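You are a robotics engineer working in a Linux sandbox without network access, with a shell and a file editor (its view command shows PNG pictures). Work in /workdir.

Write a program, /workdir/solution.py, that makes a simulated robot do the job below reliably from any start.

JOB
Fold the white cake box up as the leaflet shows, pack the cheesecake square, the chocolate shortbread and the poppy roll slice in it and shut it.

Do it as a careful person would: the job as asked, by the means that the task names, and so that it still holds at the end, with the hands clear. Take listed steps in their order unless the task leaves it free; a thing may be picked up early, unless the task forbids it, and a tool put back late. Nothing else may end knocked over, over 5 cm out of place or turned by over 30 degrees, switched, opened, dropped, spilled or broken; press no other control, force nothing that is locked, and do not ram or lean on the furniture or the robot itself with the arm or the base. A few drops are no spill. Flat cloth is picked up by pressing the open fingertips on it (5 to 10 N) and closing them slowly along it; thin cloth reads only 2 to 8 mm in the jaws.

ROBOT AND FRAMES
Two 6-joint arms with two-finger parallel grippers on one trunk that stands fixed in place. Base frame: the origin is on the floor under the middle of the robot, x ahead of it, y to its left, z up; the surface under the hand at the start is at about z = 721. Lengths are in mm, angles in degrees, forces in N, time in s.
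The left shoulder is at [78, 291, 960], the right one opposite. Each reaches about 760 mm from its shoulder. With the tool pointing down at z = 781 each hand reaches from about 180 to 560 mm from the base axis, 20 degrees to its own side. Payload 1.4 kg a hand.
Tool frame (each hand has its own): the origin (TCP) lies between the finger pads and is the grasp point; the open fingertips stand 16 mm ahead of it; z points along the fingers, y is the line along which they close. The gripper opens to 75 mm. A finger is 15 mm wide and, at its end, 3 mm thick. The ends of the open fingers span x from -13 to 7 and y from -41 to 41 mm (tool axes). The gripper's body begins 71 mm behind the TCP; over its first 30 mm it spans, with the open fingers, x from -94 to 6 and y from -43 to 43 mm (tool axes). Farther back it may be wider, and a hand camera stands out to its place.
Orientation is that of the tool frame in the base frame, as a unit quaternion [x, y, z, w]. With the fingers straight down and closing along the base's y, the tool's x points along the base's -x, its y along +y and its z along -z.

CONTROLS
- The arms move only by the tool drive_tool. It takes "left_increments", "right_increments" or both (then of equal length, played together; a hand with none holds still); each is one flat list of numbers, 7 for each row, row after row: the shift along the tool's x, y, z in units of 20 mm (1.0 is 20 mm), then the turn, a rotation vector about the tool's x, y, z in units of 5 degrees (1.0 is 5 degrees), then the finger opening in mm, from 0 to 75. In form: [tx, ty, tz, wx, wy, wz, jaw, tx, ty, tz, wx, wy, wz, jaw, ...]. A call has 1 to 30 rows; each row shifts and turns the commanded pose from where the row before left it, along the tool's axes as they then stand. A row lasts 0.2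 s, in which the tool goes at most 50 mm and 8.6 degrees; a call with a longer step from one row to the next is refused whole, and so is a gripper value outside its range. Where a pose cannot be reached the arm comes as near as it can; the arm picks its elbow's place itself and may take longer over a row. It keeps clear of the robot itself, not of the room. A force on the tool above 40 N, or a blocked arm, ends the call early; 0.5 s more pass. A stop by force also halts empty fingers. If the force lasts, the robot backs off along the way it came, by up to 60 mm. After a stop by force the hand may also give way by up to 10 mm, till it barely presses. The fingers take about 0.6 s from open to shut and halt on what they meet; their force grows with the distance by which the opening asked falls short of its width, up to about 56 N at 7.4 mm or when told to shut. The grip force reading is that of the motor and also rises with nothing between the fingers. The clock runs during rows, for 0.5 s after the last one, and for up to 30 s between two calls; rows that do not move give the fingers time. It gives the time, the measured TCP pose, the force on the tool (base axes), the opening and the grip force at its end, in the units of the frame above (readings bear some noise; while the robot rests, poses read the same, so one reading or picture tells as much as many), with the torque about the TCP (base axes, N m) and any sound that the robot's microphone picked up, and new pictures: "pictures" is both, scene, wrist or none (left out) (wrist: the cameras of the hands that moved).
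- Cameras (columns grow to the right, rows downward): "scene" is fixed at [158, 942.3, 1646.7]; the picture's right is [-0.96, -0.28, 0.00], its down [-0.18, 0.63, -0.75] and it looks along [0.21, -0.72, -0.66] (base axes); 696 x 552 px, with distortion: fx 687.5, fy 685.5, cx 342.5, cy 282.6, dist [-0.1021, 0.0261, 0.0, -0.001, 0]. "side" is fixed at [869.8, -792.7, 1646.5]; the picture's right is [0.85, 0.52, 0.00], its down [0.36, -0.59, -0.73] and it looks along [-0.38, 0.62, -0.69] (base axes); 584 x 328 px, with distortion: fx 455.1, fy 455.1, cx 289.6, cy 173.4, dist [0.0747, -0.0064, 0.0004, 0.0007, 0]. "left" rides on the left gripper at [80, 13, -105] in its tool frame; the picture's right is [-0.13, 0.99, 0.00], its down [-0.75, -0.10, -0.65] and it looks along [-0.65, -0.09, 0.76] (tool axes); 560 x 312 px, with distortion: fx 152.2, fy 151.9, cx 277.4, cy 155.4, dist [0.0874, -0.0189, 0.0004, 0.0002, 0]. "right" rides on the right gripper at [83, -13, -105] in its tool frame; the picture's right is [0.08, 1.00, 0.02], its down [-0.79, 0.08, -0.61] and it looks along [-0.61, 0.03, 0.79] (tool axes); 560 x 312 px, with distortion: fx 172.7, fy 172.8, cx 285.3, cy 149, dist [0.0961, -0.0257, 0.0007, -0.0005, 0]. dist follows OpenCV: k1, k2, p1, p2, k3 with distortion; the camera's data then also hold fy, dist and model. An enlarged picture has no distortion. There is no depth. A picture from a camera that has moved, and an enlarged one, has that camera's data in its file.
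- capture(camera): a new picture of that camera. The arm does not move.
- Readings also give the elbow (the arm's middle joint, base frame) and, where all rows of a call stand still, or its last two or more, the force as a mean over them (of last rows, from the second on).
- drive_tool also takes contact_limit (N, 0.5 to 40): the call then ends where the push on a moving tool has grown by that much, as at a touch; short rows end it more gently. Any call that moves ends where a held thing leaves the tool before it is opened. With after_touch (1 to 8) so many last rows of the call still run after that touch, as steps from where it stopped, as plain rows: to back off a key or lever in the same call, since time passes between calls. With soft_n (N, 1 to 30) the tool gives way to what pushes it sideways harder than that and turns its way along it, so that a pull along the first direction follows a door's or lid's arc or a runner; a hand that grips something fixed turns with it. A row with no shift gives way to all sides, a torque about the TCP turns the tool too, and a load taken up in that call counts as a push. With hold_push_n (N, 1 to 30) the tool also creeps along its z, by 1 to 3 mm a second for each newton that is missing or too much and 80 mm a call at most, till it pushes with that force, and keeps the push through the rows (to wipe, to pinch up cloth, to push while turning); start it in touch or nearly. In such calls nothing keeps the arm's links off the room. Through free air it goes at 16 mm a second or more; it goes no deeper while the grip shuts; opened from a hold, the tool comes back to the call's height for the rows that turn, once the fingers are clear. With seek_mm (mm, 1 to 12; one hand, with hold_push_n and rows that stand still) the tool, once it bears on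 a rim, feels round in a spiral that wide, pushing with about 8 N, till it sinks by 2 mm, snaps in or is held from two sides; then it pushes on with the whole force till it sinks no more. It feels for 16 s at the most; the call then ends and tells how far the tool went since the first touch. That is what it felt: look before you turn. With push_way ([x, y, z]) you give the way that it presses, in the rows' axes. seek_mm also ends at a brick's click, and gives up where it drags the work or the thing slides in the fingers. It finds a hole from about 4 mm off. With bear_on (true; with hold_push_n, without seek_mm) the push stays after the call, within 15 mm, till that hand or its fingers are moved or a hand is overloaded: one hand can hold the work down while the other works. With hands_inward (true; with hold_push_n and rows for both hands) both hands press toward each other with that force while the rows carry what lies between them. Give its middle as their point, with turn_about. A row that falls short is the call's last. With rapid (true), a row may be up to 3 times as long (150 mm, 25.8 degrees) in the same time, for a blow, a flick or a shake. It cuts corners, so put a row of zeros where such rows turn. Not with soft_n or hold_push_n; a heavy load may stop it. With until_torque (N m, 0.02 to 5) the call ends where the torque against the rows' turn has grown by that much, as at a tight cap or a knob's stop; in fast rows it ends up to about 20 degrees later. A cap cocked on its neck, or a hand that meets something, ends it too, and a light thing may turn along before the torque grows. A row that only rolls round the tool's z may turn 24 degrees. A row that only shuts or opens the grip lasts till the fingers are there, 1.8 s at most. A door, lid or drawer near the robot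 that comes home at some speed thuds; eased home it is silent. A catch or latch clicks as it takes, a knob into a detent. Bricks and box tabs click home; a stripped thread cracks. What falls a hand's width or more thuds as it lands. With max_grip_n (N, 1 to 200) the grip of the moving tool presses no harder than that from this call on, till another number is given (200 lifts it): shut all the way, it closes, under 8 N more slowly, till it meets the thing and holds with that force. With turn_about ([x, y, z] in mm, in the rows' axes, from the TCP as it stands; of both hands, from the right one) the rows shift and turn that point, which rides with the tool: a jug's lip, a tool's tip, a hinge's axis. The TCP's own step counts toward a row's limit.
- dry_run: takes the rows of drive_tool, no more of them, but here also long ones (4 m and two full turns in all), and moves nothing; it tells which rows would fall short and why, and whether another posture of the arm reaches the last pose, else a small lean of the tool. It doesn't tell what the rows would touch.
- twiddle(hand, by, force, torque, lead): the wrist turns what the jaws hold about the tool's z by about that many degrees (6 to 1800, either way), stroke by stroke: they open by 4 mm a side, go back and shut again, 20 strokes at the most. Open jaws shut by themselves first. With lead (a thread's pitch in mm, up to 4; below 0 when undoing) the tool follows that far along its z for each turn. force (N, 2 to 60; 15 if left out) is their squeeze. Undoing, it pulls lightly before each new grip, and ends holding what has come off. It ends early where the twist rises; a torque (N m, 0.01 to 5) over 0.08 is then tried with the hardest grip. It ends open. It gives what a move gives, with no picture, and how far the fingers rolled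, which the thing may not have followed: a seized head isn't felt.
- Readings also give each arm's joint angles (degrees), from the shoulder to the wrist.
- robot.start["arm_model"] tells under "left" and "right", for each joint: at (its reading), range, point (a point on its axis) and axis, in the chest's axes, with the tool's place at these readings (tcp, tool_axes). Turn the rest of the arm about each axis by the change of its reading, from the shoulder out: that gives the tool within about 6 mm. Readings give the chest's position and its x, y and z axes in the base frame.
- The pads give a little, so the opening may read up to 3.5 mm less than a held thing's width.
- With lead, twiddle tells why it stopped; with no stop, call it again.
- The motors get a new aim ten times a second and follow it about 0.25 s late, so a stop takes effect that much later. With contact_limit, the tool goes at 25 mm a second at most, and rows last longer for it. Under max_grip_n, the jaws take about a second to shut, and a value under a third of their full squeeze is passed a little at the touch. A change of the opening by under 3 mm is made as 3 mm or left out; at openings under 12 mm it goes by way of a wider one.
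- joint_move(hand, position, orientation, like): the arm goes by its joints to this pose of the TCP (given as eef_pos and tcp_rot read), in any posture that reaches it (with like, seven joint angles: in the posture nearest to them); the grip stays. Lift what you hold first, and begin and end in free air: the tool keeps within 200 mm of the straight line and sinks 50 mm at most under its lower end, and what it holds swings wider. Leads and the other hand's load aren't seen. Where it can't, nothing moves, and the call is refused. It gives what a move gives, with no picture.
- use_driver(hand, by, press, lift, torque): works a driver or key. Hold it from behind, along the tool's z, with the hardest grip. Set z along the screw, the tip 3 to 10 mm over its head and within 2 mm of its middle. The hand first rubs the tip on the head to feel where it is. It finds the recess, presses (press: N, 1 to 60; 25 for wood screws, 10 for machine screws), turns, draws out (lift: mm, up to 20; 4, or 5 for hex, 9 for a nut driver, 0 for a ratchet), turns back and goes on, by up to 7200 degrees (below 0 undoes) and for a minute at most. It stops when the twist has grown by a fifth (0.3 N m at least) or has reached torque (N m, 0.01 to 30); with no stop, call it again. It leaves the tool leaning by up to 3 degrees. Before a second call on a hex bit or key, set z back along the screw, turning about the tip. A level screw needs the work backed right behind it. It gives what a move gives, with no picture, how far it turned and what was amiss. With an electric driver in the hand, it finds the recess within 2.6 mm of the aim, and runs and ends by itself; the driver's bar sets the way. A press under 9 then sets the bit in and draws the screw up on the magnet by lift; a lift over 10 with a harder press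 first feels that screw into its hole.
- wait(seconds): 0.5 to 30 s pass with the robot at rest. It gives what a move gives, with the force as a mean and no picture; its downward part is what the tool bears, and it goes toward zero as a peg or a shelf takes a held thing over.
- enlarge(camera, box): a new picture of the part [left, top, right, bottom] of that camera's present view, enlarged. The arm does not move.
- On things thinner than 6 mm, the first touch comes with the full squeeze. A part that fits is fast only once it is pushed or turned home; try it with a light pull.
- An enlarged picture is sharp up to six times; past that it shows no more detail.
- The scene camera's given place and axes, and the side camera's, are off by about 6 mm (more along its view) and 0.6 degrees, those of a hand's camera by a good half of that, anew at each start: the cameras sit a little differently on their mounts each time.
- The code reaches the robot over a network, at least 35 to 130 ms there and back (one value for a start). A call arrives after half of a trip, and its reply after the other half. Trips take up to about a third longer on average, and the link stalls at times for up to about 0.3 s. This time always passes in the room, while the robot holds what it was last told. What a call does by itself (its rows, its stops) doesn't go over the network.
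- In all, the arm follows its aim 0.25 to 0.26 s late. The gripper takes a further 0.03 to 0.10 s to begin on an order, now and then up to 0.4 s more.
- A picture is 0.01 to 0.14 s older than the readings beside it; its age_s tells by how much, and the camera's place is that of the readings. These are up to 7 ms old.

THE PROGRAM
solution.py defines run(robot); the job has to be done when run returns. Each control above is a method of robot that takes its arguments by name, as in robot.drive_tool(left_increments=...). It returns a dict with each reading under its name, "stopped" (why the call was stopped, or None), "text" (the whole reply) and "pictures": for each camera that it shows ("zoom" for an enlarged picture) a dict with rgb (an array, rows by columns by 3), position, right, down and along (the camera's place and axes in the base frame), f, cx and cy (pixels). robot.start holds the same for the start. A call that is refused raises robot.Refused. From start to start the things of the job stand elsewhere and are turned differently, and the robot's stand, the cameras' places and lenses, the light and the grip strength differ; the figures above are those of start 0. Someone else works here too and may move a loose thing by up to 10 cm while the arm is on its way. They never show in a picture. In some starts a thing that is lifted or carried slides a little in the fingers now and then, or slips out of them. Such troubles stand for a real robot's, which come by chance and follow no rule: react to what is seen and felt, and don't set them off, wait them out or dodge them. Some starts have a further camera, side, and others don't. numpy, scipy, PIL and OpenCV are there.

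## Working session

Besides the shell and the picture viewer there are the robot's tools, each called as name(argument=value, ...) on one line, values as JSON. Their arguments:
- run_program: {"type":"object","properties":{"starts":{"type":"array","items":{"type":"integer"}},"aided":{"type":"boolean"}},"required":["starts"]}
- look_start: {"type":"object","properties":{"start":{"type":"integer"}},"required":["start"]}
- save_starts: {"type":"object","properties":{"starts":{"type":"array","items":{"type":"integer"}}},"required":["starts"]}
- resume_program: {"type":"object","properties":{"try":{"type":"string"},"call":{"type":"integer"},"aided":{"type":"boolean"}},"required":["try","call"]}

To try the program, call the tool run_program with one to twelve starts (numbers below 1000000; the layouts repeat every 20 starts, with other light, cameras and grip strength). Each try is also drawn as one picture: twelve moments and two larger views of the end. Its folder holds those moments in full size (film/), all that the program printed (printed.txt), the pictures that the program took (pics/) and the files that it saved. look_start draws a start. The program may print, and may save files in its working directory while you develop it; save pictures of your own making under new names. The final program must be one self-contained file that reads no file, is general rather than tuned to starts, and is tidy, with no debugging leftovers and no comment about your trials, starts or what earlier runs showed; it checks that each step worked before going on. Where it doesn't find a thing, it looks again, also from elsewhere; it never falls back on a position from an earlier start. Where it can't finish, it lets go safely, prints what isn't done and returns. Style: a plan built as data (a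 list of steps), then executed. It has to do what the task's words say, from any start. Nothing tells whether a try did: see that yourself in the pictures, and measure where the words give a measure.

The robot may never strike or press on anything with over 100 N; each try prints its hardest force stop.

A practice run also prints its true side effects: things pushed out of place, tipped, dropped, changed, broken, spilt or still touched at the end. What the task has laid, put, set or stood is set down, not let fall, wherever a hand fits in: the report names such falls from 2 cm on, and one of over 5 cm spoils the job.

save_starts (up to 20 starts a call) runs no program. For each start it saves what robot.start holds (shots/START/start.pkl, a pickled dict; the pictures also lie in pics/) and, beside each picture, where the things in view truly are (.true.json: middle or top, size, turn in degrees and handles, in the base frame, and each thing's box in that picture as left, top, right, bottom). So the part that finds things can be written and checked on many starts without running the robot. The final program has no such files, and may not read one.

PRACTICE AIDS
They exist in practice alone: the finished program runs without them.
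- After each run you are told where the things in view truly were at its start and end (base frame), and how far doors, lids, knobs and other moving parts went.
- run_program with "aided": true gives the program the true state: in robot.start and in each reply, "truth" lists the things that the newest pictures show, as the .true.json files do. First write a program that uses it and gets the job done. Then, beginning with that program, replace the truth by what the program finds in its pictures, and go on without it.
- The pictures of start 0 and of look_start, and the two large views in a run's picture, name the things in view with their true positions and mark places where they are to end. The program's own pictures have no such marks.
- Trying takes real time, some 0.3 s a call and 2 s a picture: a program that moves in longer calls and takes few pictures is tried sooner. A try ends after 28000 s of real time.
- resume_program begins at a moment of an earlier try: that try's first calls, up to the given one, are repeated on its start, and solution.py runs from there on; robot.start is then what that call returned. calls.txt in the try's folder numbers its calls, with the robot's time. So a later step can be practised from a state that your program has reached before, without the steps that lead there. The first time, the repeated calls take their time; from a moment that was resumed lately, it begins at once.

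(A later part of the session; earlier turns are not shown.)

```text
truly, parts that move: white cake box right front ear turns from 90 (shut) to 0 (open) degrees: -0 at the start, -23.1 to 159.1 on the way, 89.6 at the end; white cake box right side turns from 90 (shut) to 0 (open) degrees: 0 at the start, 0 to 150.6 on the way, 90.5 at the end; white cake box front wall turns from 90 (shut) to 0 (open) degrees: -0 at the start, -0 to 90.3 on the way, 89.5 at the end; white cake box wall top turns from 90 (shut) to 0 (open) degrees: 0 at the start, 0 to 101 on the way, 87.1 at the end; white cake box inner wall turns from 90 (shut) to 0 (open) degrees: 0 at the start, 0 to 108.3 on the way, 92.1 at the end; white cake box right lid wing turns from 90 (shut) to 0 (open) degrees: 0 at the start, 0 to 164.6 on the way, 95.9 at the end; white cake box right back ear turns from 90 (shut) to 0 (open) degrees: 0 at the start, -23.6 to 158.8 on the way, 89.5 at the end; white cake box lid turns from 90 (shut) to 0 (open) degrees: 0 at the start, -3 to 90.4 on the way, 90.4 at the end
Trouble on trying to pack the chocolate shortbread: stopped in row 4 (right hand): the held thing left the tool; the commanded pose is now the measured one
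The box is folded, packed and shut.

start 145: the program ran to its end; ended at 186 s after 131 calls; force stops 0; side effects: none; picture: runs/067_start145/film.png
truly, at the start (base frame, mm): white cake box middle [418.0, -66.0, 721.0], turned 171.0 degrees; cheesecake square middle [598.0, 92.0, 734.0], turned -85.0 degrees; white cake box inside top [418.0, -68.0, 722.0], turned 171.0 degrees; chocolate shortbread middle [497.0, 198.0, 730.0], turned 73.0 degrees; poppy roll slice middle [683.0, -8.0, 733.0], turned -28.0 degrees; white cake box inner wall middle [445.0, 104.0, 721.0], turned to -0.0 degrees (shut 90.0, open 0.0); white cake box right front ear middle [326.0, 66.0, 721.0], turned to -0.0 degrees (shut 90.0, open 0.0); white cake box wall top middle [441.0, 76.0, 721.0], turned to -0.0 degrees (shut 90.0, open 0.0); white cake box front wall middle [437.0, 48.0, 721.0], turned to -0.0 degrees (shut 90.0, open 0.0); white cake box right back ear middle [290.0, -162.0, 721.0], turned to 0.0 degrees (shut 90.0, open 0.0); white cake box right side middle [308.0, -49.0, 721.0], turned to 0.0 degrees (shut 90.0, open 0.0); white cake box back wall middle [400.0, -181.0, 721.0], turned to -0.0 degrees (shut 90.0, open 0.0); white cake box left front ear middle [547.0, 31.0, 721.0], turned to -0.0 degrees (shut 90.0, open 0.0); white cake box right lid wing middle [280.0, -279.0, 721.0], turned to 0.0 degrees (shut 90.0, open 0.0); white cake box lid middle [382.0, -291.0, 721.0], turned to -0.0 degrees (shut 90.0, open 0.0); leaflet middle [559.0, 371.0, 853.0], turned 130.0 degrees
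truly, at the end (base frame, mm): white cake box middle [418.0, -66.0, 721.0], turned 171.0 degrees; cheesecake square middle [598.0, 92.0, 734.0], turned -85.0 degrees; white cake box inside top [418.0, -68.0, 722.0], turned 171.0 degrees; chocolate shortbread middle [497.0, 198.0, 730.0], turned 73.0 degrees; poppy roll slice middle [683.0, -8.0, 733.0], turned -28.0 degrees; white cake box right lid wing middle [280.0, -279.0, 721.0], turned to 0.0 degrees (shut 90.0, open 0.0); white cake box lid flap middle [365.0, -398.0, 721.0], turned to -0.0 degrees (shut 90.0, open 0.0); white cake box lid middle [382.0, -291.0, 721.0], turned to -0.0 degrees (shut 90.0, open 0.0); white cake box right back ear middle [290.0, -162.0, 721.0], turned to 0.0 degrees (shut 90.0, open 0.0); white cake box back wall middle [400.0, -181.0, 721.0], turned to -0.0 degrees (shut 90.0, open 0.0); white cake box left lid wing middle [484.0, -311.0, 721.0], turned to 0.0 degrees (shut 90.0, open 0.0); leaflet middle [559.0, 371.0, 853.0], turned 130.0 degrees; white cake box left back ear middle [511.0, -198.0, 721.0], turned to 0.0 degrees (shut 90.0, open 0.0); white cake box right front ear middle [326.0, 66.0, 721.0], turned to -0.0 degrees (shut 90.0, open 0.0); white cake box right side middle [308.0, -49.0, 721.0], turned to 0.0 degrees (shut 90.0, open 0.0); white cake box inner wall middle [445.0, 104.0, 721.0], turned to -0.0 degrees (shut 90.0, open 0.0)
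truly, parts that move: white cake box inner wall turns from 90 (shut) to 0 (open) degrees: -0 at the start, -0 to -0 on the way, -0 at the end; white cake box right front ear turns from 90 (shut) to 0 (open) degrees: -0 at the start, -0 to -0 on the way, -0 at the end; white cake box wall top turns from 90 (shut) to 0 (open) degrees: -0 at the start, -0 to -0 on the way, -0 at the end; white cake box front wall turns from 90 (shut) to 0 (open) degrees: -0 at the start, -0 to -0 on the way, -0 at the end; white cake box right back ear turns from 90 (shut) to 0 (open) degrees: 0 at the start, 0 to 0 on the way, 0 at the end; white cake box right side turns from 90 (shut) to 0 (open) degrees: 0 at the start, 0 to 0 on the way, 0 at the end; white cake box back wall turns from 90 (shut) to 0 (open) degrees: -0 at the start, -0 to -0 on the way, -0 at the end; white cake box left front ear turns from 90 (shut) to 0 (open) degrees: -0 at the start, -0 to -0 on the way, -0 at the end
Trouble on trying to prise the far side off the table: there is no room for it
Trouble on trying to prise the far side off the table: there is no room for it
Trouble on trying to prise the far side off the table: there is no room for it
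Trouble on trying to prise the far side off the table: there is no room for it
Trouble on trying to prise the far side off the table: there is no room for it
Trouble on trying to prise the far side off the table: there is no room for it
Trouble on trying to prise the far side off the table: there is no room for it
Trouble on trying to prise the far side off the table: there is no room for it
Trouble on trying to prise the far side off the table: there is no room for it
Stopped, since 9 tries to prise the far side off the table have failed. Not done: prise the far side off the table; stand the far side up; crease the far side square; prise the near side off the table; stand the near side up; crease the near side square; turn the far front ear in; turn the near front ear in; roll the front wall over the ears; turn the far back ear in; turn the near back ear in; raise the back wall and the lid; prise the far wing off the table; stand the far wing up; crease the far wing square; prise the near wing off the table; stand the near wing up; crease the near wing square; prise the flap off the table; stand the flap up; pack the cheesecake square; pack the chocolate shortbread; pack the poppy roll slice; shut the lid

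start 148: the program ran to its end; ended at 1177 s after 752 calls; force stops 1, the hardest at 40 N; side effects: none; picture: runs/067_start148/film.png
truly, at the start (base frame, mm): white cake box middle [427.0, 169.0, 712.0], turned 149.0 degrees; cheesecake square middle [642.0, 137.0, 725.0], turned -83.0 degrees; white cake box inside top [426.0, 168.0, 713.0], turned 149.0 degrees; chocolate shortbread middle [577.0, -158.0, 722.0], turned 84.0 degrees; poppy roll slice middle [635.0, -17.0, 723.0], turned -151.0 degrees; white cake box left lid wing middle [395.0, -83.0, 712.0], turned to 0.0 degrees (shut 90.0, open 0.0); white cake box right side middle [331.0, 227.0, 712.0], turned to 0.0 degrees (shut 90.0, open 0.0); white cake box lid flap middle [252.0, -118.0, 712.0], turned to 0.0 degrees (shut 90.0, open 0.0); white cake box lid middle [309.0, -26.0, 712.0], turned to 0.0 degrees (shut 90.0, open 0.0); white cake box right back ear middle [272.0, 129.0, 712.0], turned to 0.0 degrees (shut 90.0, open 0.0); white cake box right front ear middle [392.0, 326.0, 712.0], turned to -0.0 degrees (shut 90.0, open 0.0); white cake box left back ear middle [463.0, 13.0, 712.0], turned to 0.0 degrees (shut 90.0, open 0.0); white cake box back wall middle [367.0, 70.0, 712.0], turned to -0.0 degrees (shut 90.0, open 0.0); white cake box front wall middle [487.0, 268.0, 712.0], turned to -0.0 degrees (shut 90.0, open 0.0); white cake box wall top middle [502.0, 292.0, 712.0], turned to -0.0 degrees (shut 90.0, open 0.0); white cake box right lid wing middle [218.0, 25.0, 712.0], turned to 0.0 degrees (shut 90.0, open 0.0)
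truly, at the end (base frame, mm): white cake box middle [357.0, 159.0, 712.0], turned -172.0 degrees; cheesecake square middle [398.0, 130.0, 725.0], turned -82.0 degrees; white cake box inside top [357.0, 158.0, 713.0], turned -172.0 degrees; chocolate shortbread middle [335.0, 116.0, 724.0], turned 100.0 degrees; poppy roll slice middle [353.0, 186.0, 723.0], turned 141.0 degrees; white cake box wall top middle [345.0, 246.0, 764.0], turned to 87.6 degrees (shut 90.0, open 0.0); white cake box right front ear middle [289.0, 238.0, 737.0], turned to 89.6 degrees (shut 90.0, open 0.0); white cake box front wall middle [345.0, 248.0, 738.0], turned to 89.5 degrees (shut 90.0, open 0.0); white cake box lid flap middle [346.0, 239.0, 743.0], turned to 87.9 degrees (shut 90.0, open 0.0); white cake box inner wall middle [345.0, 243.0, 739.0], turned to 91.6 degrees (shut 90.0, open 0.0); fork middle [270.0, -498.0, 757.0], turned -7.0 degrees; white cake box left front ear middle [401.0, 253.0, 738.0], turned to 89.6 degrees (shut 90.0, open 0.0); white cake box right lid wing middle [278.0, 146.0, 744.0], turned to 98.3 degrees (shut 90.0, open 0.0); white cake box right side middle [272.0, 147.0, 738.0], turned to 91.3 degrees (shut 90.0, open 0.0); white cake box lid middle [358.0, 153.0, 765.0], turned to 91.8 degrees (shut 90.0, open 0.0); white cake box left lid wing middle [436.0, 168.0, 744.0], turned to 98.3 degrees (shut 90.0, open 0.0)
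truly, parts that move: white cake box left lid wing turns from 90 (shut) to 0 (open) degrees: 0 at the start, 0 to 168.3 on the way, 98.3 at the end; white cake box right side turns from 90 (shut) to 0 (open) degrees: 0 at the start, 0 to 150.4 on the way, 91.3 at the end; white cake box lid flap turns from 90 (shut) to 0 (open) degrees: 0 at the start, 0 to 121.3 on the way, 87.9 at the end; white cake box lid turns from 90 (shut) to 0 (open) degrees: 0 at the start, -3 to 91.8 on the way, 91.8 at the end; white cake box right back ear turns from 90 (shut) to 0 (open) degrees: 0 at the start, -22.7 to 158.9 on the way, 89.5 at the end; white cake box right front ear turns from 90 (shut) to 0 (open) degrees: -0 at the start, -22.2 to 158.9 on the way, 89.6 at the end; white cake box left back ear turns from 90 (shut) to 0 (open) degrees: 0 at the start, -27.6 to 159.6 on the way, 89.5 at the end; white cake box back wall turns from 90 (shut) to 0 (open) degrees: -0 at the start, -5 to 90.5 on the way, 87.7 at the end
Trouble on trying to prise the near side off the table: stopped in row 1 (left hand): the force on the tool passed its limit at 40 N (the readings are from after the stop); the commanded pose is now the measured one
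The box is folded, packed and shut.

start 149: the program ran to its end; ended at 833 s after 524 calls; force stops 3, the hardest at 41 N; side effects: none; picture: runs/067_start149/film.png
truly, at the start (base frame, mm): white cake box middle [313.0, 30.0, 724.0], turned -163.0 degrees; cheesecake square middle [511.0, -47.0, 736.0], turned -121.0 degrees; white cake box inside top [313.0, 29.0, 725.0], turned -163.0 degrees; chocolate shortbread middle [483.0, 66.0, 736.0], turned -83.0 degrees; poppy roll slice middle [454.0, 216.0, 736.0], turned -22.0 degrees; white cake box left front ear middle [385.0, 174.0, 724.0], turned to -0.0 degrees (shut 90.0, open 0.0); white cake box inner wall middle [262.0, 194.0, 724.0], turned to -0.0 degrees (shut 90.0, open 0.0); white cake box wall top middle [270.0, 168.0, 724.0], turned to -0.0 degrees (shut 90.0, open 0.0); white cake box front wall middle [278.0, 141.0, 724.0], turned to -0.0 degrees (shut 90.0, open 0.0); white cake box back wall middle [347.0, -80.0, 724.0], turned to -0.0 degrees (shut 90.0, open 0.0); white cake box right back ear middle [240.0, -113.0, 724.0], turned to 0.0 degrees (shut 90.0, open 0.0); white cake box lid middle [380.0, -187.0, 724.0], turned to 0.0 degrees (shut 90.0, open 0.0); white cake box right lid wing middle [283.0, -222.0, 724.0], turned to 0.0 degrees (shut 90.0, open 0.0); white cake box left side middle [420.0, 63.0, 724.0], turned to -0.0 degrees (shut 90.0, open 0.0); white cake box right side middle [206.0, -3.0, 724.0], turned to -0.0 degrees (shut 90.0, open 0.0); white cake box left back ear middle [453.0, -47.0, 724.0], turned to -0.0 degrees (shut 90.0, open 0.0)
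truly, at the end (base frame, mm): white cake box middle [314.0, 114.0, 724.0], turned -177.0 degrees; cheesecake square middle [518.0, -44.0, 736.0], turned -122.0 degrees; white cake box inside top [315.0, 113.0, 725.0], turned -177.0 degrees; chocolate shortbread middle [483.0, 66.0, 736.0], turned -83.0 degrees; poppy roll slice middle [454.0, 216.0, 736.0], turned -22.0 degrees; white cake box wall top middle [310.0, 202.0, 776.0], turned to 94.5 degrees (shut 90.0, open 0.0); white cake box right front ear middle [254.0, 199.0, 749.0], turned to 90.0 degrees (shut 90.0, open 0.0); white cake box front wall middle [310.0, 204.0, 750.0], turned to 89.5 degrees (shut 90.0, open 0.0); white cake box inner wall middle [310.0, 199.0, 750.0], turned to 84.6 degrees (shut 90.0, open 0.0); white cake box left front ear middle [366.0, 204.0, 749.0], turned to 90.0 degrees (shut 90.0, open 0.0); white cake box lid flap middle [331.0, -221.0, 724.0], turned to 0.0 degrees (shut 90.0, open 0.0); fork middle [367.0, -502.0, 769.0], turned 29.0 degrees; white cake box right side middle [229.0, 110.0, 750.0], turned to 91.0 degrees (shut 90.0, open 0.0); white cake box right lid wing middle [222.0, -122.0, 725.0], turned to 1.2 degrees (shut 90.0, open 0.0); white cake box left side middle [400.0, 118.0, 750.0], turned to 91.5 degrees (shut 90.0, open 0.0); white cake box lid middle [325.0, -113.0, 724.0], turned to 0.0 degrees (shut 90.0, open 0.0)
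truly, parts that move: white cake box left front ear turns from 90 (shut) to 0 (open) degrees: -0 at the start, -27.5 to 158.8 on the way, 90 at the end; white cake box inner wall turns from 90 (shut) to 0 (open) degrees: -0 at the start, -0 to 106.8 on the way, 84.6 at the end; white cake box wall top turns from 90 (shut) to 0 (open) degrees: -0 at the start, -0 to 102.1 on the way, 94.5 at the end; white cake box front wall turns from 90 (shut) to 0 (open) degrees: -0 at the start, -0 to 90.5 on the way, 89.5 at the end; white cake box back wall turns from 90 (shut) to 0 (open) degrees: -0 at the start, -7.4 to 0.8 on the way, -0 at the end; white cake box right back ear turns from 90 (shut) to 0 (open) degrees: 0 at the start, -24.3 to 0.1 on the way, -5.7 at the end; white cake box lid turns from 90 (shut) to 0 (open) degrees: 0 at the start, -1.6 to 5.8 on the way, 0 at the end; white cake box right lid wing turns from 90 (shut) to 0 (open) degrees: 0 at the start, 0 to 1.7 on the way, 1.2 at the end
Trouble on trying to prise the far side off the table: out of reach
Trouble on trying to roll the front wall over the ears: out of reach
Trouble on trying to roll the front wall over the ears: stopped in row 5 (left hand): the force on the tool passed its limit at 40 N (the readings are from after the stop); the commanded pose is now the measured one
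Trouble on trying to roll the front wall over the ears: stopped in row 4 (left hand): the force on the tool passed its limit at 41 N (the readings are from after the stop); the commanded pose is now the measured one
Trouble on trying to roll the front wall over the ears: stopped in row 3 (left hand): the force on the tool passed its limit at 41 N (the readings are from after the stop); the commanded pose is now the measured one
Stopped, since 4 tries to roll the front wall over the ears have failed. Not done: roll the front wall over the ears; turn the far back ear in; turn the near back ear in; raise the back wall and the lid; prise the far wing off the table; stand the far wing up; crease the far wing square; prise the near wing off the table; stand the near wing up; crease the near wing square; prise the flap off the table; stand the flap up; pack the cheesecake square; pack the chocolate shortbread; pack the poppy roll slice; shut the lid

start 150: the program ran to its end; ended at 1211 s after 756 calls; force stops 0; side effects: cb cheesecake broken; picture: runs/067_start150/film.png
truly, at the start (base frame, mm): white cake box middle [365.0, 168.0, 718.0], turned 164.0 degrees; cheesecake square middle [557.0, 148.0, 729.0], turned -171.0 degrees; white cake box inside top [364.0, 167.0, 719.0], turned 164.0 degrees; chocolate shortbread middle [514.0, -57.0, 730.0], turned -109.0 degrees; poppy roll slice middle [434.0, -184.0, 729.0], turned 0.0 degrees; folded daffodil napkin middle [464.0, -571.0, 832.0], turned 45.0 degrees; fork middle [77.0, -498.0, 764.0], turned -15.0 degrees; white cake box right side middle [257.0, 199.0, 718.0], turned to 0.0 degrees (shut 90.0, open 0.0); white cake box back wall middle [332.0, 57.0, 718.0], turned to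 -0.0 degrees (shut 90.0, open 0.0); white cake box right back ear middle [225.0, 89.0, 718.0], turned to 0.0 degrees (shut 90.0, open 0.0); white cake box left side middle [472.0, 136.0, 718.0], turned to 0.0 degrees (shut 90.0, open 0.0); white cake box front wall middle [397.0, 279.0, 718.0], turned to -0.0 degrees (shut 90.0, open 0.0); white cake box left back ear middle [440.0, 26.0, 718.0], turned to 0.0 degrees (shut 90.0, open 0.0); white cake box right front ear middle [290.0, 311.0, 718.0], turned to -0.0 degrees (shut 90.0, open 0.0); white cake box lid middle [301.0, -51.0, 718.0], turned to 0.0 degrees (shut 90.0, open 0.0); white cake box right lid wing middle [201.0, -26.0, 718.0], turned to 0.0 degrees (shut 90.0, open 0.0)
truly, at the end (base frame, mm): white cake box middle [369.0, 130.0, 718.0], turned 167.0 degrees; cheesecake square middle [405.0, 81.0, 730.0], turned 166.0 degrees; white cake box inside top [368.0, 129.0, 719.0], turned 167.0 degrees; chocolate shortbread middle [325.0, 101.0, 730.0], turned -104.0 degrees; poppy roll slice middle [374.0, 166.0, 730.0], turned 67.0 degrees; white cake box right front ear middle [334.0, 228.0, 744.0], turned to 89.6 degrees (shut 90.0, open 0.0); white cake box wall top middle [389.0, 215.0, 770.0], turned to 88.2 degrees (shut 90.0, open 0.0); white cake box lid flap middle [388.0, 209.0, 749.0], turned to 88.1 degrees (shut 90.0, open 0.0); white cake box front wall middle [390.0, 217.0, 744.0], turned to 89.5 degrees (shut 90.0, open 0.0); white cake box right lid wing middle [290.0, 147.0, 750.0], turned to 96.2 degrees (shut 90.0, open 0.0); white cake box inner wall middle [388.0, 212.0, 745.0], turned to 91.0 degrees (shut 90.0, open 0.0); white cake box right side middle [285.0, 150.0,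 744.0], turned to 90.2 degrees (shut 90.0, open 0.0); fork middle [77.0, -498.0, 764.0], turned -15.0 degrees; white cake box lid middle [367.0, 125.0, 771.0], turned to 91.7 degrees (shut 90.0, open 0.0); white cake box left front ear middle [444.0, 202.0, 744.0], turned to 89.6 degrees (shut 90.0, open 0.0); folded daffodil napkin middle [464.0, -571.0, 832.0], turned 45.0 degrees
truly, parts that move: white cake box right side turns from 90 (shut) to 0 (open) degrees: 0 at the start, 0 to 152 on the way, 90.2 at the end; white cake box back wall turns from 90 (shut) to 0 (open) degrees: -0 at the start, -20.1 to 90.5 on the way, 87.9 at the end; white cake box right back ear turns from 90 (shut) to 0 (open) degrees: 0 at the start, -27 to 158.6 on the way, 92.1 at the end; white cake box left side turns from 90 (shut) to 0 (open) degrees: 0 at the start, 0 to 150.6 on the way, 90.1 at the end; white cake box front wall turns from 90 (shut) to 0 (open) degrees: -0 at the start, -0 to 90.4 on the way, 89.5 at the end; white cake box left back ear turns from 90 (shut) to 0 (open) degrees: 0 at the start, -23.3 to 160.5 on the way, 92.6 at the end; white cake box right front ear turns from 90 (shut) to 0 (open) degrees: -0 at the start, -26.5 to 160.3 on the way, 89.6 at the end; white cake box lid turns from 90 (shut) to 0 (open) degrees: 0 at the start, -3 to 91.7 on the way, 91.7 at the end
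The box is folded, packed and shut.

start 153: the program ran to its end; ended at 1199 s after 772 calls; force stops 0; side effects: none; picture: runs/067_start153/film.png
truly, at the start (base frame, mm): white cake box middle [345.0, 120.0, 721.0], turned 155.0 degrees; cheesecake square middle [375.0, -227.0, 733.0], turned -51.0 degrees; white cake box inside top [344.0, 119.0, 722.0], turned 155.0 degrees; chocolate shortbread middle [541.0, -11.0, 733.0], turned -112.0 degrees; poppy roll slice middle [590.0, 154.0, 731.0], turned -14.0 degrees; white cake box left lid wing middle [340.0, -134.0, 721.0], turned to 0.0 degrees (shut 90.0, open 0.0); white cake box lid middle [248.0, -86.0, 721.0], turned to 0.0 degrees (shut 90.0, open 0.0); white cake box front wall middle [394.0, 225.0, 721.0], turned to -0.0 degrees (shut 90.0, open 0.0); white cake box left back ear middle [397.0, -32.0, 721.0], turned to 0.0 degrees (shut 90.0, open 0.0); white cake box wall top middle [406.0, 250.0, 721.0], turned to -0.0 degrees (shut 90.0, open 0.0); white cake box left side middle [446.0, 72.0, 721.0], turned to -0.0 degrees (shut 90.0, open 0.0); white cake box back wall middle [296.0, 15.0, 721.0], turned to -0.0 degrees (shut 90.0, open 0.0); white cake box right side middle [243.0, 167.0, 721.0], turned to 0.0 degrees (shut 90.0, open 0.0); white cake box left front ear middle [496.0, 178.0, 721.0], turned to -0.0 degrees (shut 90.0, open 0.0); white cake box inner wall middle [418.0, 276.0, 721.0], turned to -0.0 degrees (shut 90.0, open 0.0); white cake box lid flap middle [203.0, -184.0, 721.0], turned to 0.0 degrees (shut 90.0, open 0.0)
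truly, at the end (base frame, mm): white cake box middle [350.0, 192.0, 721.0], turned 174.0 degrees; cheesecake square middle [382.0, 151.0, 735.0], turned -5.0 degrees; white cake box inside top [350.0, 191.0, 722.0], turned 174.0 degrees; poppy roll slice middle [353.0, 216.0, 733.0], turned -61.0 degrees; white cake box wall top middle [359.0, 279.0, 774.0], turned to 88.0 degrees (shut 90.0, open 0.0); white cake box right front ear middle [303.0, 285.0, 747.0], turned to 89.6 degrees (shut 90.0, open 0.0); white cake box lid flap middle [358.0, 273.0, 753.0], turned to 87.8 degrees (shut 90.0, open 0.0); white cake box front wall middle [359.0, 281.0, 748.0], turned to 89.5 degrees (shut 90.0, open 0.0); white cake box inner wall middle [359.0, 276.0, 748.0], turned to 91.2 degrees (shut 90.0, open 0.0); white cake box right lid wing middle [271.0, 198.0, 754.0], turned to 98.8 degrees (shut 90.0, open 0.0); white cake box right side middle [265.0, 200.0, 748.0], turned to 90.1 degrees (shut 90.0, open 0.0); white cake box lid middle [350.0, 186.0, 774.0], turned to 92.0 degrees (shut 90.0, open 0.0); white cake box left front ear middle [415.0, 273.0, 747.0], turned to 89.6 degrees (shut 90.0, open 0.0); fork middle [115.0, -506.0, 767.0], turned -14.0 degrees; white cake box left lid wing middle [430.0, 182.0, 753.0], turned to 97.6 degrees (shut 90.0, open 0.0); white cake box left side middle [436.0, 183.0, 748.0], turned to 90.2 degrees (shut 90.0, open 0.0)
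truly, parts that move: white cake box left lid wing turns from 90 (shut) to 0 (open) degrees: 0 at the start, 0 to 166.2 on the way, 97.6 at the end; white cake box lid turns from 90 (shut) to 0 (open) degrees: 0 at the start, -1.8 to 92 on the way, 92 at the end; white cake box front wall turns from 90 (shut) to 0 (open) degrees: -0 at the start, -0 to 90.4 on the way, 89.5 at the end; white cake box left back ear turns from 90 (shut) to 0 (open) degrees: 0 at the start, -24.8 to 159.8 on the way, 89.5 at the end; white cake box wall top turns from 90 (shut) to 0 (open) degrees: -0 at the start, -0 to 100.5 on the way, 88 at the end; white cake box left side turns from 90 (shut) to 0 (open) degrees: -0 at the start, -0 to 151.2 on the way, 90.2 at the end; white cake box back wall turns from 90 (shut) to 0 (open) degrees: -0 at the start, -3.2 to 90.5 on the way, 87.7 at the end; white cake box right side turns from 90 (shut) to 0 (open) degrees: 0 at the start, 0 to 146.8 on the way, 90.1 at the end
Trouble on trying to pack the chocolate shortbread: stopped in row 7 (left hand): the held thing left the tool; the commanded pose is now the measured one
The box is folded, packed and shut.

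start 154: the program ran to its end; ended at 1181 s after 775 calls; force stops 0; side effects: none; picture: runs/067_start154/film.png
truly, at the start (base frame, mm): white cake box middle [285.0, 33.0, 718.0], turned 175.0 degrees; cheesecake square middle [354.0, -326.0, 729.0], turned 157.0 degrees; white cake box inside top [285.0, 32.0, 719.0], turned 175.0 degrees; chocolate shortbread middle [449.0, -127.0, 729.0], turned 170.0 degrees; poppy roll slice middle [483.0, 89.0, 727.0], turned -56.0 degrees; white cake box left lid wing middle [366.0, -207.0, 718.0], turned to 0.0 degrees (shut 90.0, open 0.0); white cake box lid middle [263.0, -194.0, 718.0], turned to 0.0 degrees (shut 90.0, open 0.0); white cake box lid flap middle [253.0, -301.0, 718.0], turned to 0.0 degrees (shut 90.0, open 0.0); white cake box front wall middle [296.0, 148.0, 718.0], turned to -0.0 degrees (shut 90.0, open 0.0); white cake box wall top middle [299.0, 176.0, 718.0], turned to -0.0 degrees (shut 90.0, open 0.0); white cake box left back ear middle [385.0, -92.0, 718.0], turned to 0.0 degrees (shut 90.0, open 0.0); white cake box right front ear middle [185.0, 160.0, 718.0], turned to -0.0 degrees (shut 90.0, open 0.0); white cake box back wall middle [274.0, -82.0, 718.0], turned to -0.0 degrees (shut 90.0, open 0.0); white cake box right side middle [173.0, 44.0, 718.0], turned to 0.0 degrees (shut 90.0, open 0.0); white cake box inner wall middle [301.0, 204.0, 718.0], turned to -0.0 degrees (shut 90.0, open 0.0); white cake box right lid wing middle [160.0, -188.0, 718.0], turned to 0.0 degrees (shut 90.0, open 0.0)
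truly, at the end (base frame, mm): white cake box middle [356.0, 149.0, 718.0], turned 172.0 degrees; cheesecake square middle [391.0, 109.0, 731.0], turned 172.0 degrees; chocolate shortbread middle [315.0, 120.0, 729.0], turned 172.0 degrees; poppy roll slice middle [360.0, 182.0, 729.0], turned 32.0 degrees; white cake box wall top middle [368.0, 236.0, 771.0], turned to 87.2 degrees (shut 90.0, open 0.0); white cake box lid flap middle [368.0, 229.0, 751.0], turned to 88.3 degrees (shut 90.0, open 0.0); white cake box front wall middle [369.0, 238.0, 745.0], turned to 89.5 degrees (shut 90.0, open 0.0); white cake box inner wall middle [368.0, 233.0, 745.0], turned to 92.0 degrees (shut 90.0, open 0.0); white cake box right lid wing middle [277.0, 158.0, 751.0], turned to 96.4 degrees (shut 90.0, open 0.0); white cake box right side middle [271.0, 161.0, 745.0], turned to 90.1 degrees (shut 90.0, open 0.0); white cake box lid middle [356.0, 143.0, 772.0], turned to 91.4 degrees (shut 90.0, open 0.0); white cake box left front ear middle [424.0, 228.0, 744.0], turned to 89.6 degrees (shut 90.0, open 0.0); white cake box left lid wing middle [435.0, 137.0, 751.0], turned to 97.4 degrees (shut 90.0, open 0.0); white cake box left side middle [441.0, 137.0, 745.0], turned to 90.8 degrees (shut 90.0, open 0.0); white cake box back wall middle [344.0, 59.0, 745.0], turned to 87.7 degrees (shut 90.0, open 0.0); white cake box left back ear middle [402.0, 54.0, 744.0], turned to 89.5 degrees (shut 90.0, open 0.0)
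truly, parts that move: white cake box left lid wing turns from 90 (shut) to 0 (open) degrees: 0 at the start, 0 to 166.5 on the way, 97.4 at the end; white cake box lid turns from 90 (shut) to 0 (open) degrees: 0 at the start, -1.7 to 91.4 on the way, 91.4 at the end; white cake box lid flap turns from 90 (shut) to 0 (open) degrees: 0 at the start, 0 to 120.8 on the way, 88.3 at the end; white cake box front wall turns from 90 (shut) to 0 (open) degrees: -0 at the start, -0 to 90.5 on the way, 89.5 at the end; white cake box wall top turns from 90 (shut) to 0 (open) degrees: -0 at the start, -0 to 102.1 on the way, 87.2 at the end; white cake box left back ear turns from 90 (shut) to 0 (open) degrees: 0 at the start, -19.3 to 158.4 on the way, 89.5 at the end; white cake box right front ear turns from 90 (shut) to 0 (open) degrees: -0 at the start, -15.3 to 159.1 on the way, 89.6 at the end; white cake box back wall turns from 90 (shut) to 0 (open) degrees: -0 at the start, -22.1 to 90.5 on the way, 87.7 at the end
The box is folded, packed and shut.

start 157: the program ran to its end; ended at 1179 s after 792 calls; force stops 0; side effects: none; picture: runs/067_start157/film.png
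truly, at the start (base frame, mm): white cake box middle [394.0, 118.0, 723.0], turned -176.0 degrees; cheesecake square middle [617.0, 192.0, 736.0], turned 112.0 degrees; white cake box inside top [394.0, 117.0, 724.0], turned -176.0 degrees; chocolate shortbread middle [591.0, 285.0, 733.0], turned 96.0 degrees; poppy roll slice middle [621.0, -96.0, 733.0], turned 0.0 degrees; white cake box right back ear middle [290.0, -4.0, 723.0], turned to 0.0 degrees (shut 90.0, open 0.0); white cake box right lid wing middle [307.0, -120.0, 723.0], turned to 0.0 degrees (shut 90.0, open 0.0); white cake box back wall middle [402.0, 3.0, 723.0], turned to -0.0 degrees (shut 90.0, open 0.0); white cake box right side middle [282.0, 111.0, 723.0], turned to 0.0 degrees (shut 90.0, open 0.0); white cake box lid middle [409.0, -109.0, 723.0], turned to 0.0 degrees (shut 90.0, open 0.0); white cake box right front ear middle [274.0, 227.0, 723.0], turned to -0.0 degrees (shut 90.0, open 0.0); white cake box front wall middle [386.0, 234.0, 723.0], turned to -0.0 degrees (shut 90.0, open 0.0); white cake box wall top middle [384.0, 262.0, 723.0], turned to -0.0 degrees (shut 90.0, open 0.0); white cake box inner wall middle [382.0, 290.0, 723.0], turned to -0.0 degrees (shut 90.0, open 0.0); white cake box lid flap middle [417.0, -216.0, 723.0], turned to 0.0 degrees (shut 90.0, open 0.0); white cake box left back ear middle [513.0, 11.0, 723.0], turned to 0.0 degrees (shut 90.0, open 0.0)
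truly, at the end (base frame, mm): white cake box middle [361.0, 139.0, 723.0], turned -179.0 degrees; cheesecake square middle [394.0, 103.0, 736.0], turned 91.0 degrees; white cake box inside top [361.0, 138.0, 724.0], turned -179.0 degrees; chocolate shortbread middle [329.0, 101.0, 735.0], turned 89.0 degrees; poppy roll slice middle [358.0, 173.0, 735.0], turned 56.0 degrees; white cake box wall top middle [359.0, 227.0, 775.0], turned to 89.1 degrees (shut 90.0, open 0.0); white cake box right front ear middle [303.0, 226.0, 749.0], turned to 89.6 degrees (shut 90.0, open 0.0); white cake box front wall middle [359.0, 229.0, 749.0], turned to 89.5 degrees (shut 90.0, open 0.0); white cake box lid flap middle [359.0, 221.0, 754.0], turned to 87.7 degrees (shut 90.0, open 0.0); white cake box inner wall middle [359.0, 224.0, 750.0], turned to 90.1 degrees (shut 90.0, open 0.0); white cake box left front ear middle [416.0, 228.0, 749.0], turned to 89.6 degrees (shut 90.0, open 0.0); fork middle [379.0, -491.0, 769.0], turned 6.0 degrees; white cake box right lid wing middle [281.0, 137.0, 755.0], turned to 98.3 degrees (shut 90.0, open 0.0); white cake box right side middle [275.0, 138.0, 749.0], turned to 90.8 degrees (shut 90.0, open 0.0); white cake box lid middle [361.0, 134.0, 776.0], turned to 92.1 degrees (shut 90.0, open 0.0); white cake box left lid wing middle [440.0, 139.0, 755.0], turned to 97.5 degrees (shut 90.0, open 0.0)
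truly, parts that move: white cake box right back ear turns from 90 (shut) to 0 (open) degrees: 0 at the start, -26 to 158.4 on the way, 89.5 at the end; white cake box right lid wing turns from 90 (shut) to 0 (open) degrees: 0 at the start, 0 to 168.3 on the way, 98.3 at the end; white cake box back wall turns from 90 (shut) to 0 (open) degrees: -0 at the start, -7.2 to 90.5 on the way, 87.7 at the end; white cake box right side turns from 90 (shut) to 0 (open) degrees: 0 at the start, 0 to 148.7 on the way, 90.8 at the end; white cake box lid turns from 90 (shut) to 0 (open) degrees: 0 at the start, -2.9 to 92.1 on the way, 92.1 at the end; white cake box right front ear turns from 90 (shut) to 0 (open) degrees: -0 at the start, -26.1 to 159.1 on the way, 89.6 at the end; white cake box front wall turns from 90 (shut) to 0 (open) degrees: -0 at the start, -0 to 90.5 on the way, 89.5 at the end; white cake box wall top turns from 90 (shut) to 0 (open) degrees: -0 at the start, -0 to 102.2 on the way, 89.1 at the end
Trouble on trying to pack the chocolate shortbread: the chocolate shortbread has moved
Trouble on trying to pack the chocolate shortbread: the chocolate shortbread has moved
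The box is folded, packed and shut.
```

```bash
cd /workdir && ls && wc -l src/*
```

```text
__pycache__
cal1.py
cal2.py
ck
d.pkl
ed.py
exp
fing.py
fm.py
ident.py
ident2.py
last
latch.py
lg
log.txt
mall.py
mk
mkck.py
mkck2.py
mkck3.py
mkfinal
mock.py
mont.py
mos.py
off.py
old
pics
probe.pkl
rec.pkl
runs
seepics.py
sheen.py
shots
solution.py
src
start0
summ.py
t.py
t1.py
t2.py
t3.py
t4.py
t5.py
t6.py
topmap.py
tr.py
   126 src/10_geom.py
   186 src/20_arm.py
   144 src/30_box.py
    48 src/35_room.py
   213 src/40_rig.py
   127 src/50_view.py
   150 src/52_eyes.py
   132 src/54_room.py
   165 src/56_look.py
   245 src/58_hands.py
   354 src/60_fold.py
   164 src/65_pack.py
    85 src/70_plan.py
  2139 total
```

```bash
cd /workdir && cat lg && ./lg 067_start145 | cut -c1-200 | head -60
```

```text
#!/usr/bin/env python3
"""lg run [from_call [to_call]] : compact log"""
import sys,glob,re
a=int(sys.argv[2]) if len(sys.argv)>2 else 0; b=int(sys.argv[3]) if len(sys.argv)>3 else 9999
for p in sorted(glob.glob(f'/workdir/runs/{sys.argv[1]}*')):
    o=p[14:]; n=0
    for l in open(p+'/log.txt'):
        m=re.search(r'#(\d+)',l); n=int(m[1]) if m else n
        if (l.startswith('    #') and len(sys.argv)<5 and 'stopped' not in l) or not a<=n<=b or l.startswith('merit 12'): continue
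        l=re.sub(r"cpu\d+|the | off| table|chosen|'|\.0\b|,(?= )|look",'',l.rstrip()).replace('left','L').replace('right','R')[:200]
        o+=('\n' if l.startswith(('#','    #','END')) else ' ')+re.sub(' +',' ',l.strip())
    print(o if len(o)<5000 else o[:1500]+"\n...CUT...\n"+o[-3400:])
067_start145
#0 find blank cal [414.3 -68.7 722.8 -10. ] [cheesecake square poppy roll slice] gone [chocolate shortbread] #59 box[418,-66,721]y-9t0 |
#59 prise far side table PRINT Trouble on trying to prise far side table: there is no room for it gone [chocolate shortbread] found chocolate shortbread [595.7 84.4 723. ]
#67 prise far side table PRINT Trouble on trying to prise far side table: there is no room for it
#75 prise far side table PRINT Trouble on trying to prise far side table: there is no room for it
#83 prise far side table PRINT Trouble on trying to prise far side table: there is no room for it
#91 prise far side table PRINT Trouble on trying to prise far side table: there is no room for it
#99 prise far side table PRINT Trouble on trying to prise far side table: there is no room for it
#107 prise far side table PRINT Trouble on trying to prise far side table: there is no room for it
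#115 prise far side table PRINT Trouble on trying to prise far side table: there is no room for it
#123 prise far side table PRINT Trouble on trying to prise far side table: there is no room for it PRINT Stopped since 9 tries to prise far side table have failed. Not done: prise far side table; stan
END 131 box[418,-66,721]y-9t0 t185
```

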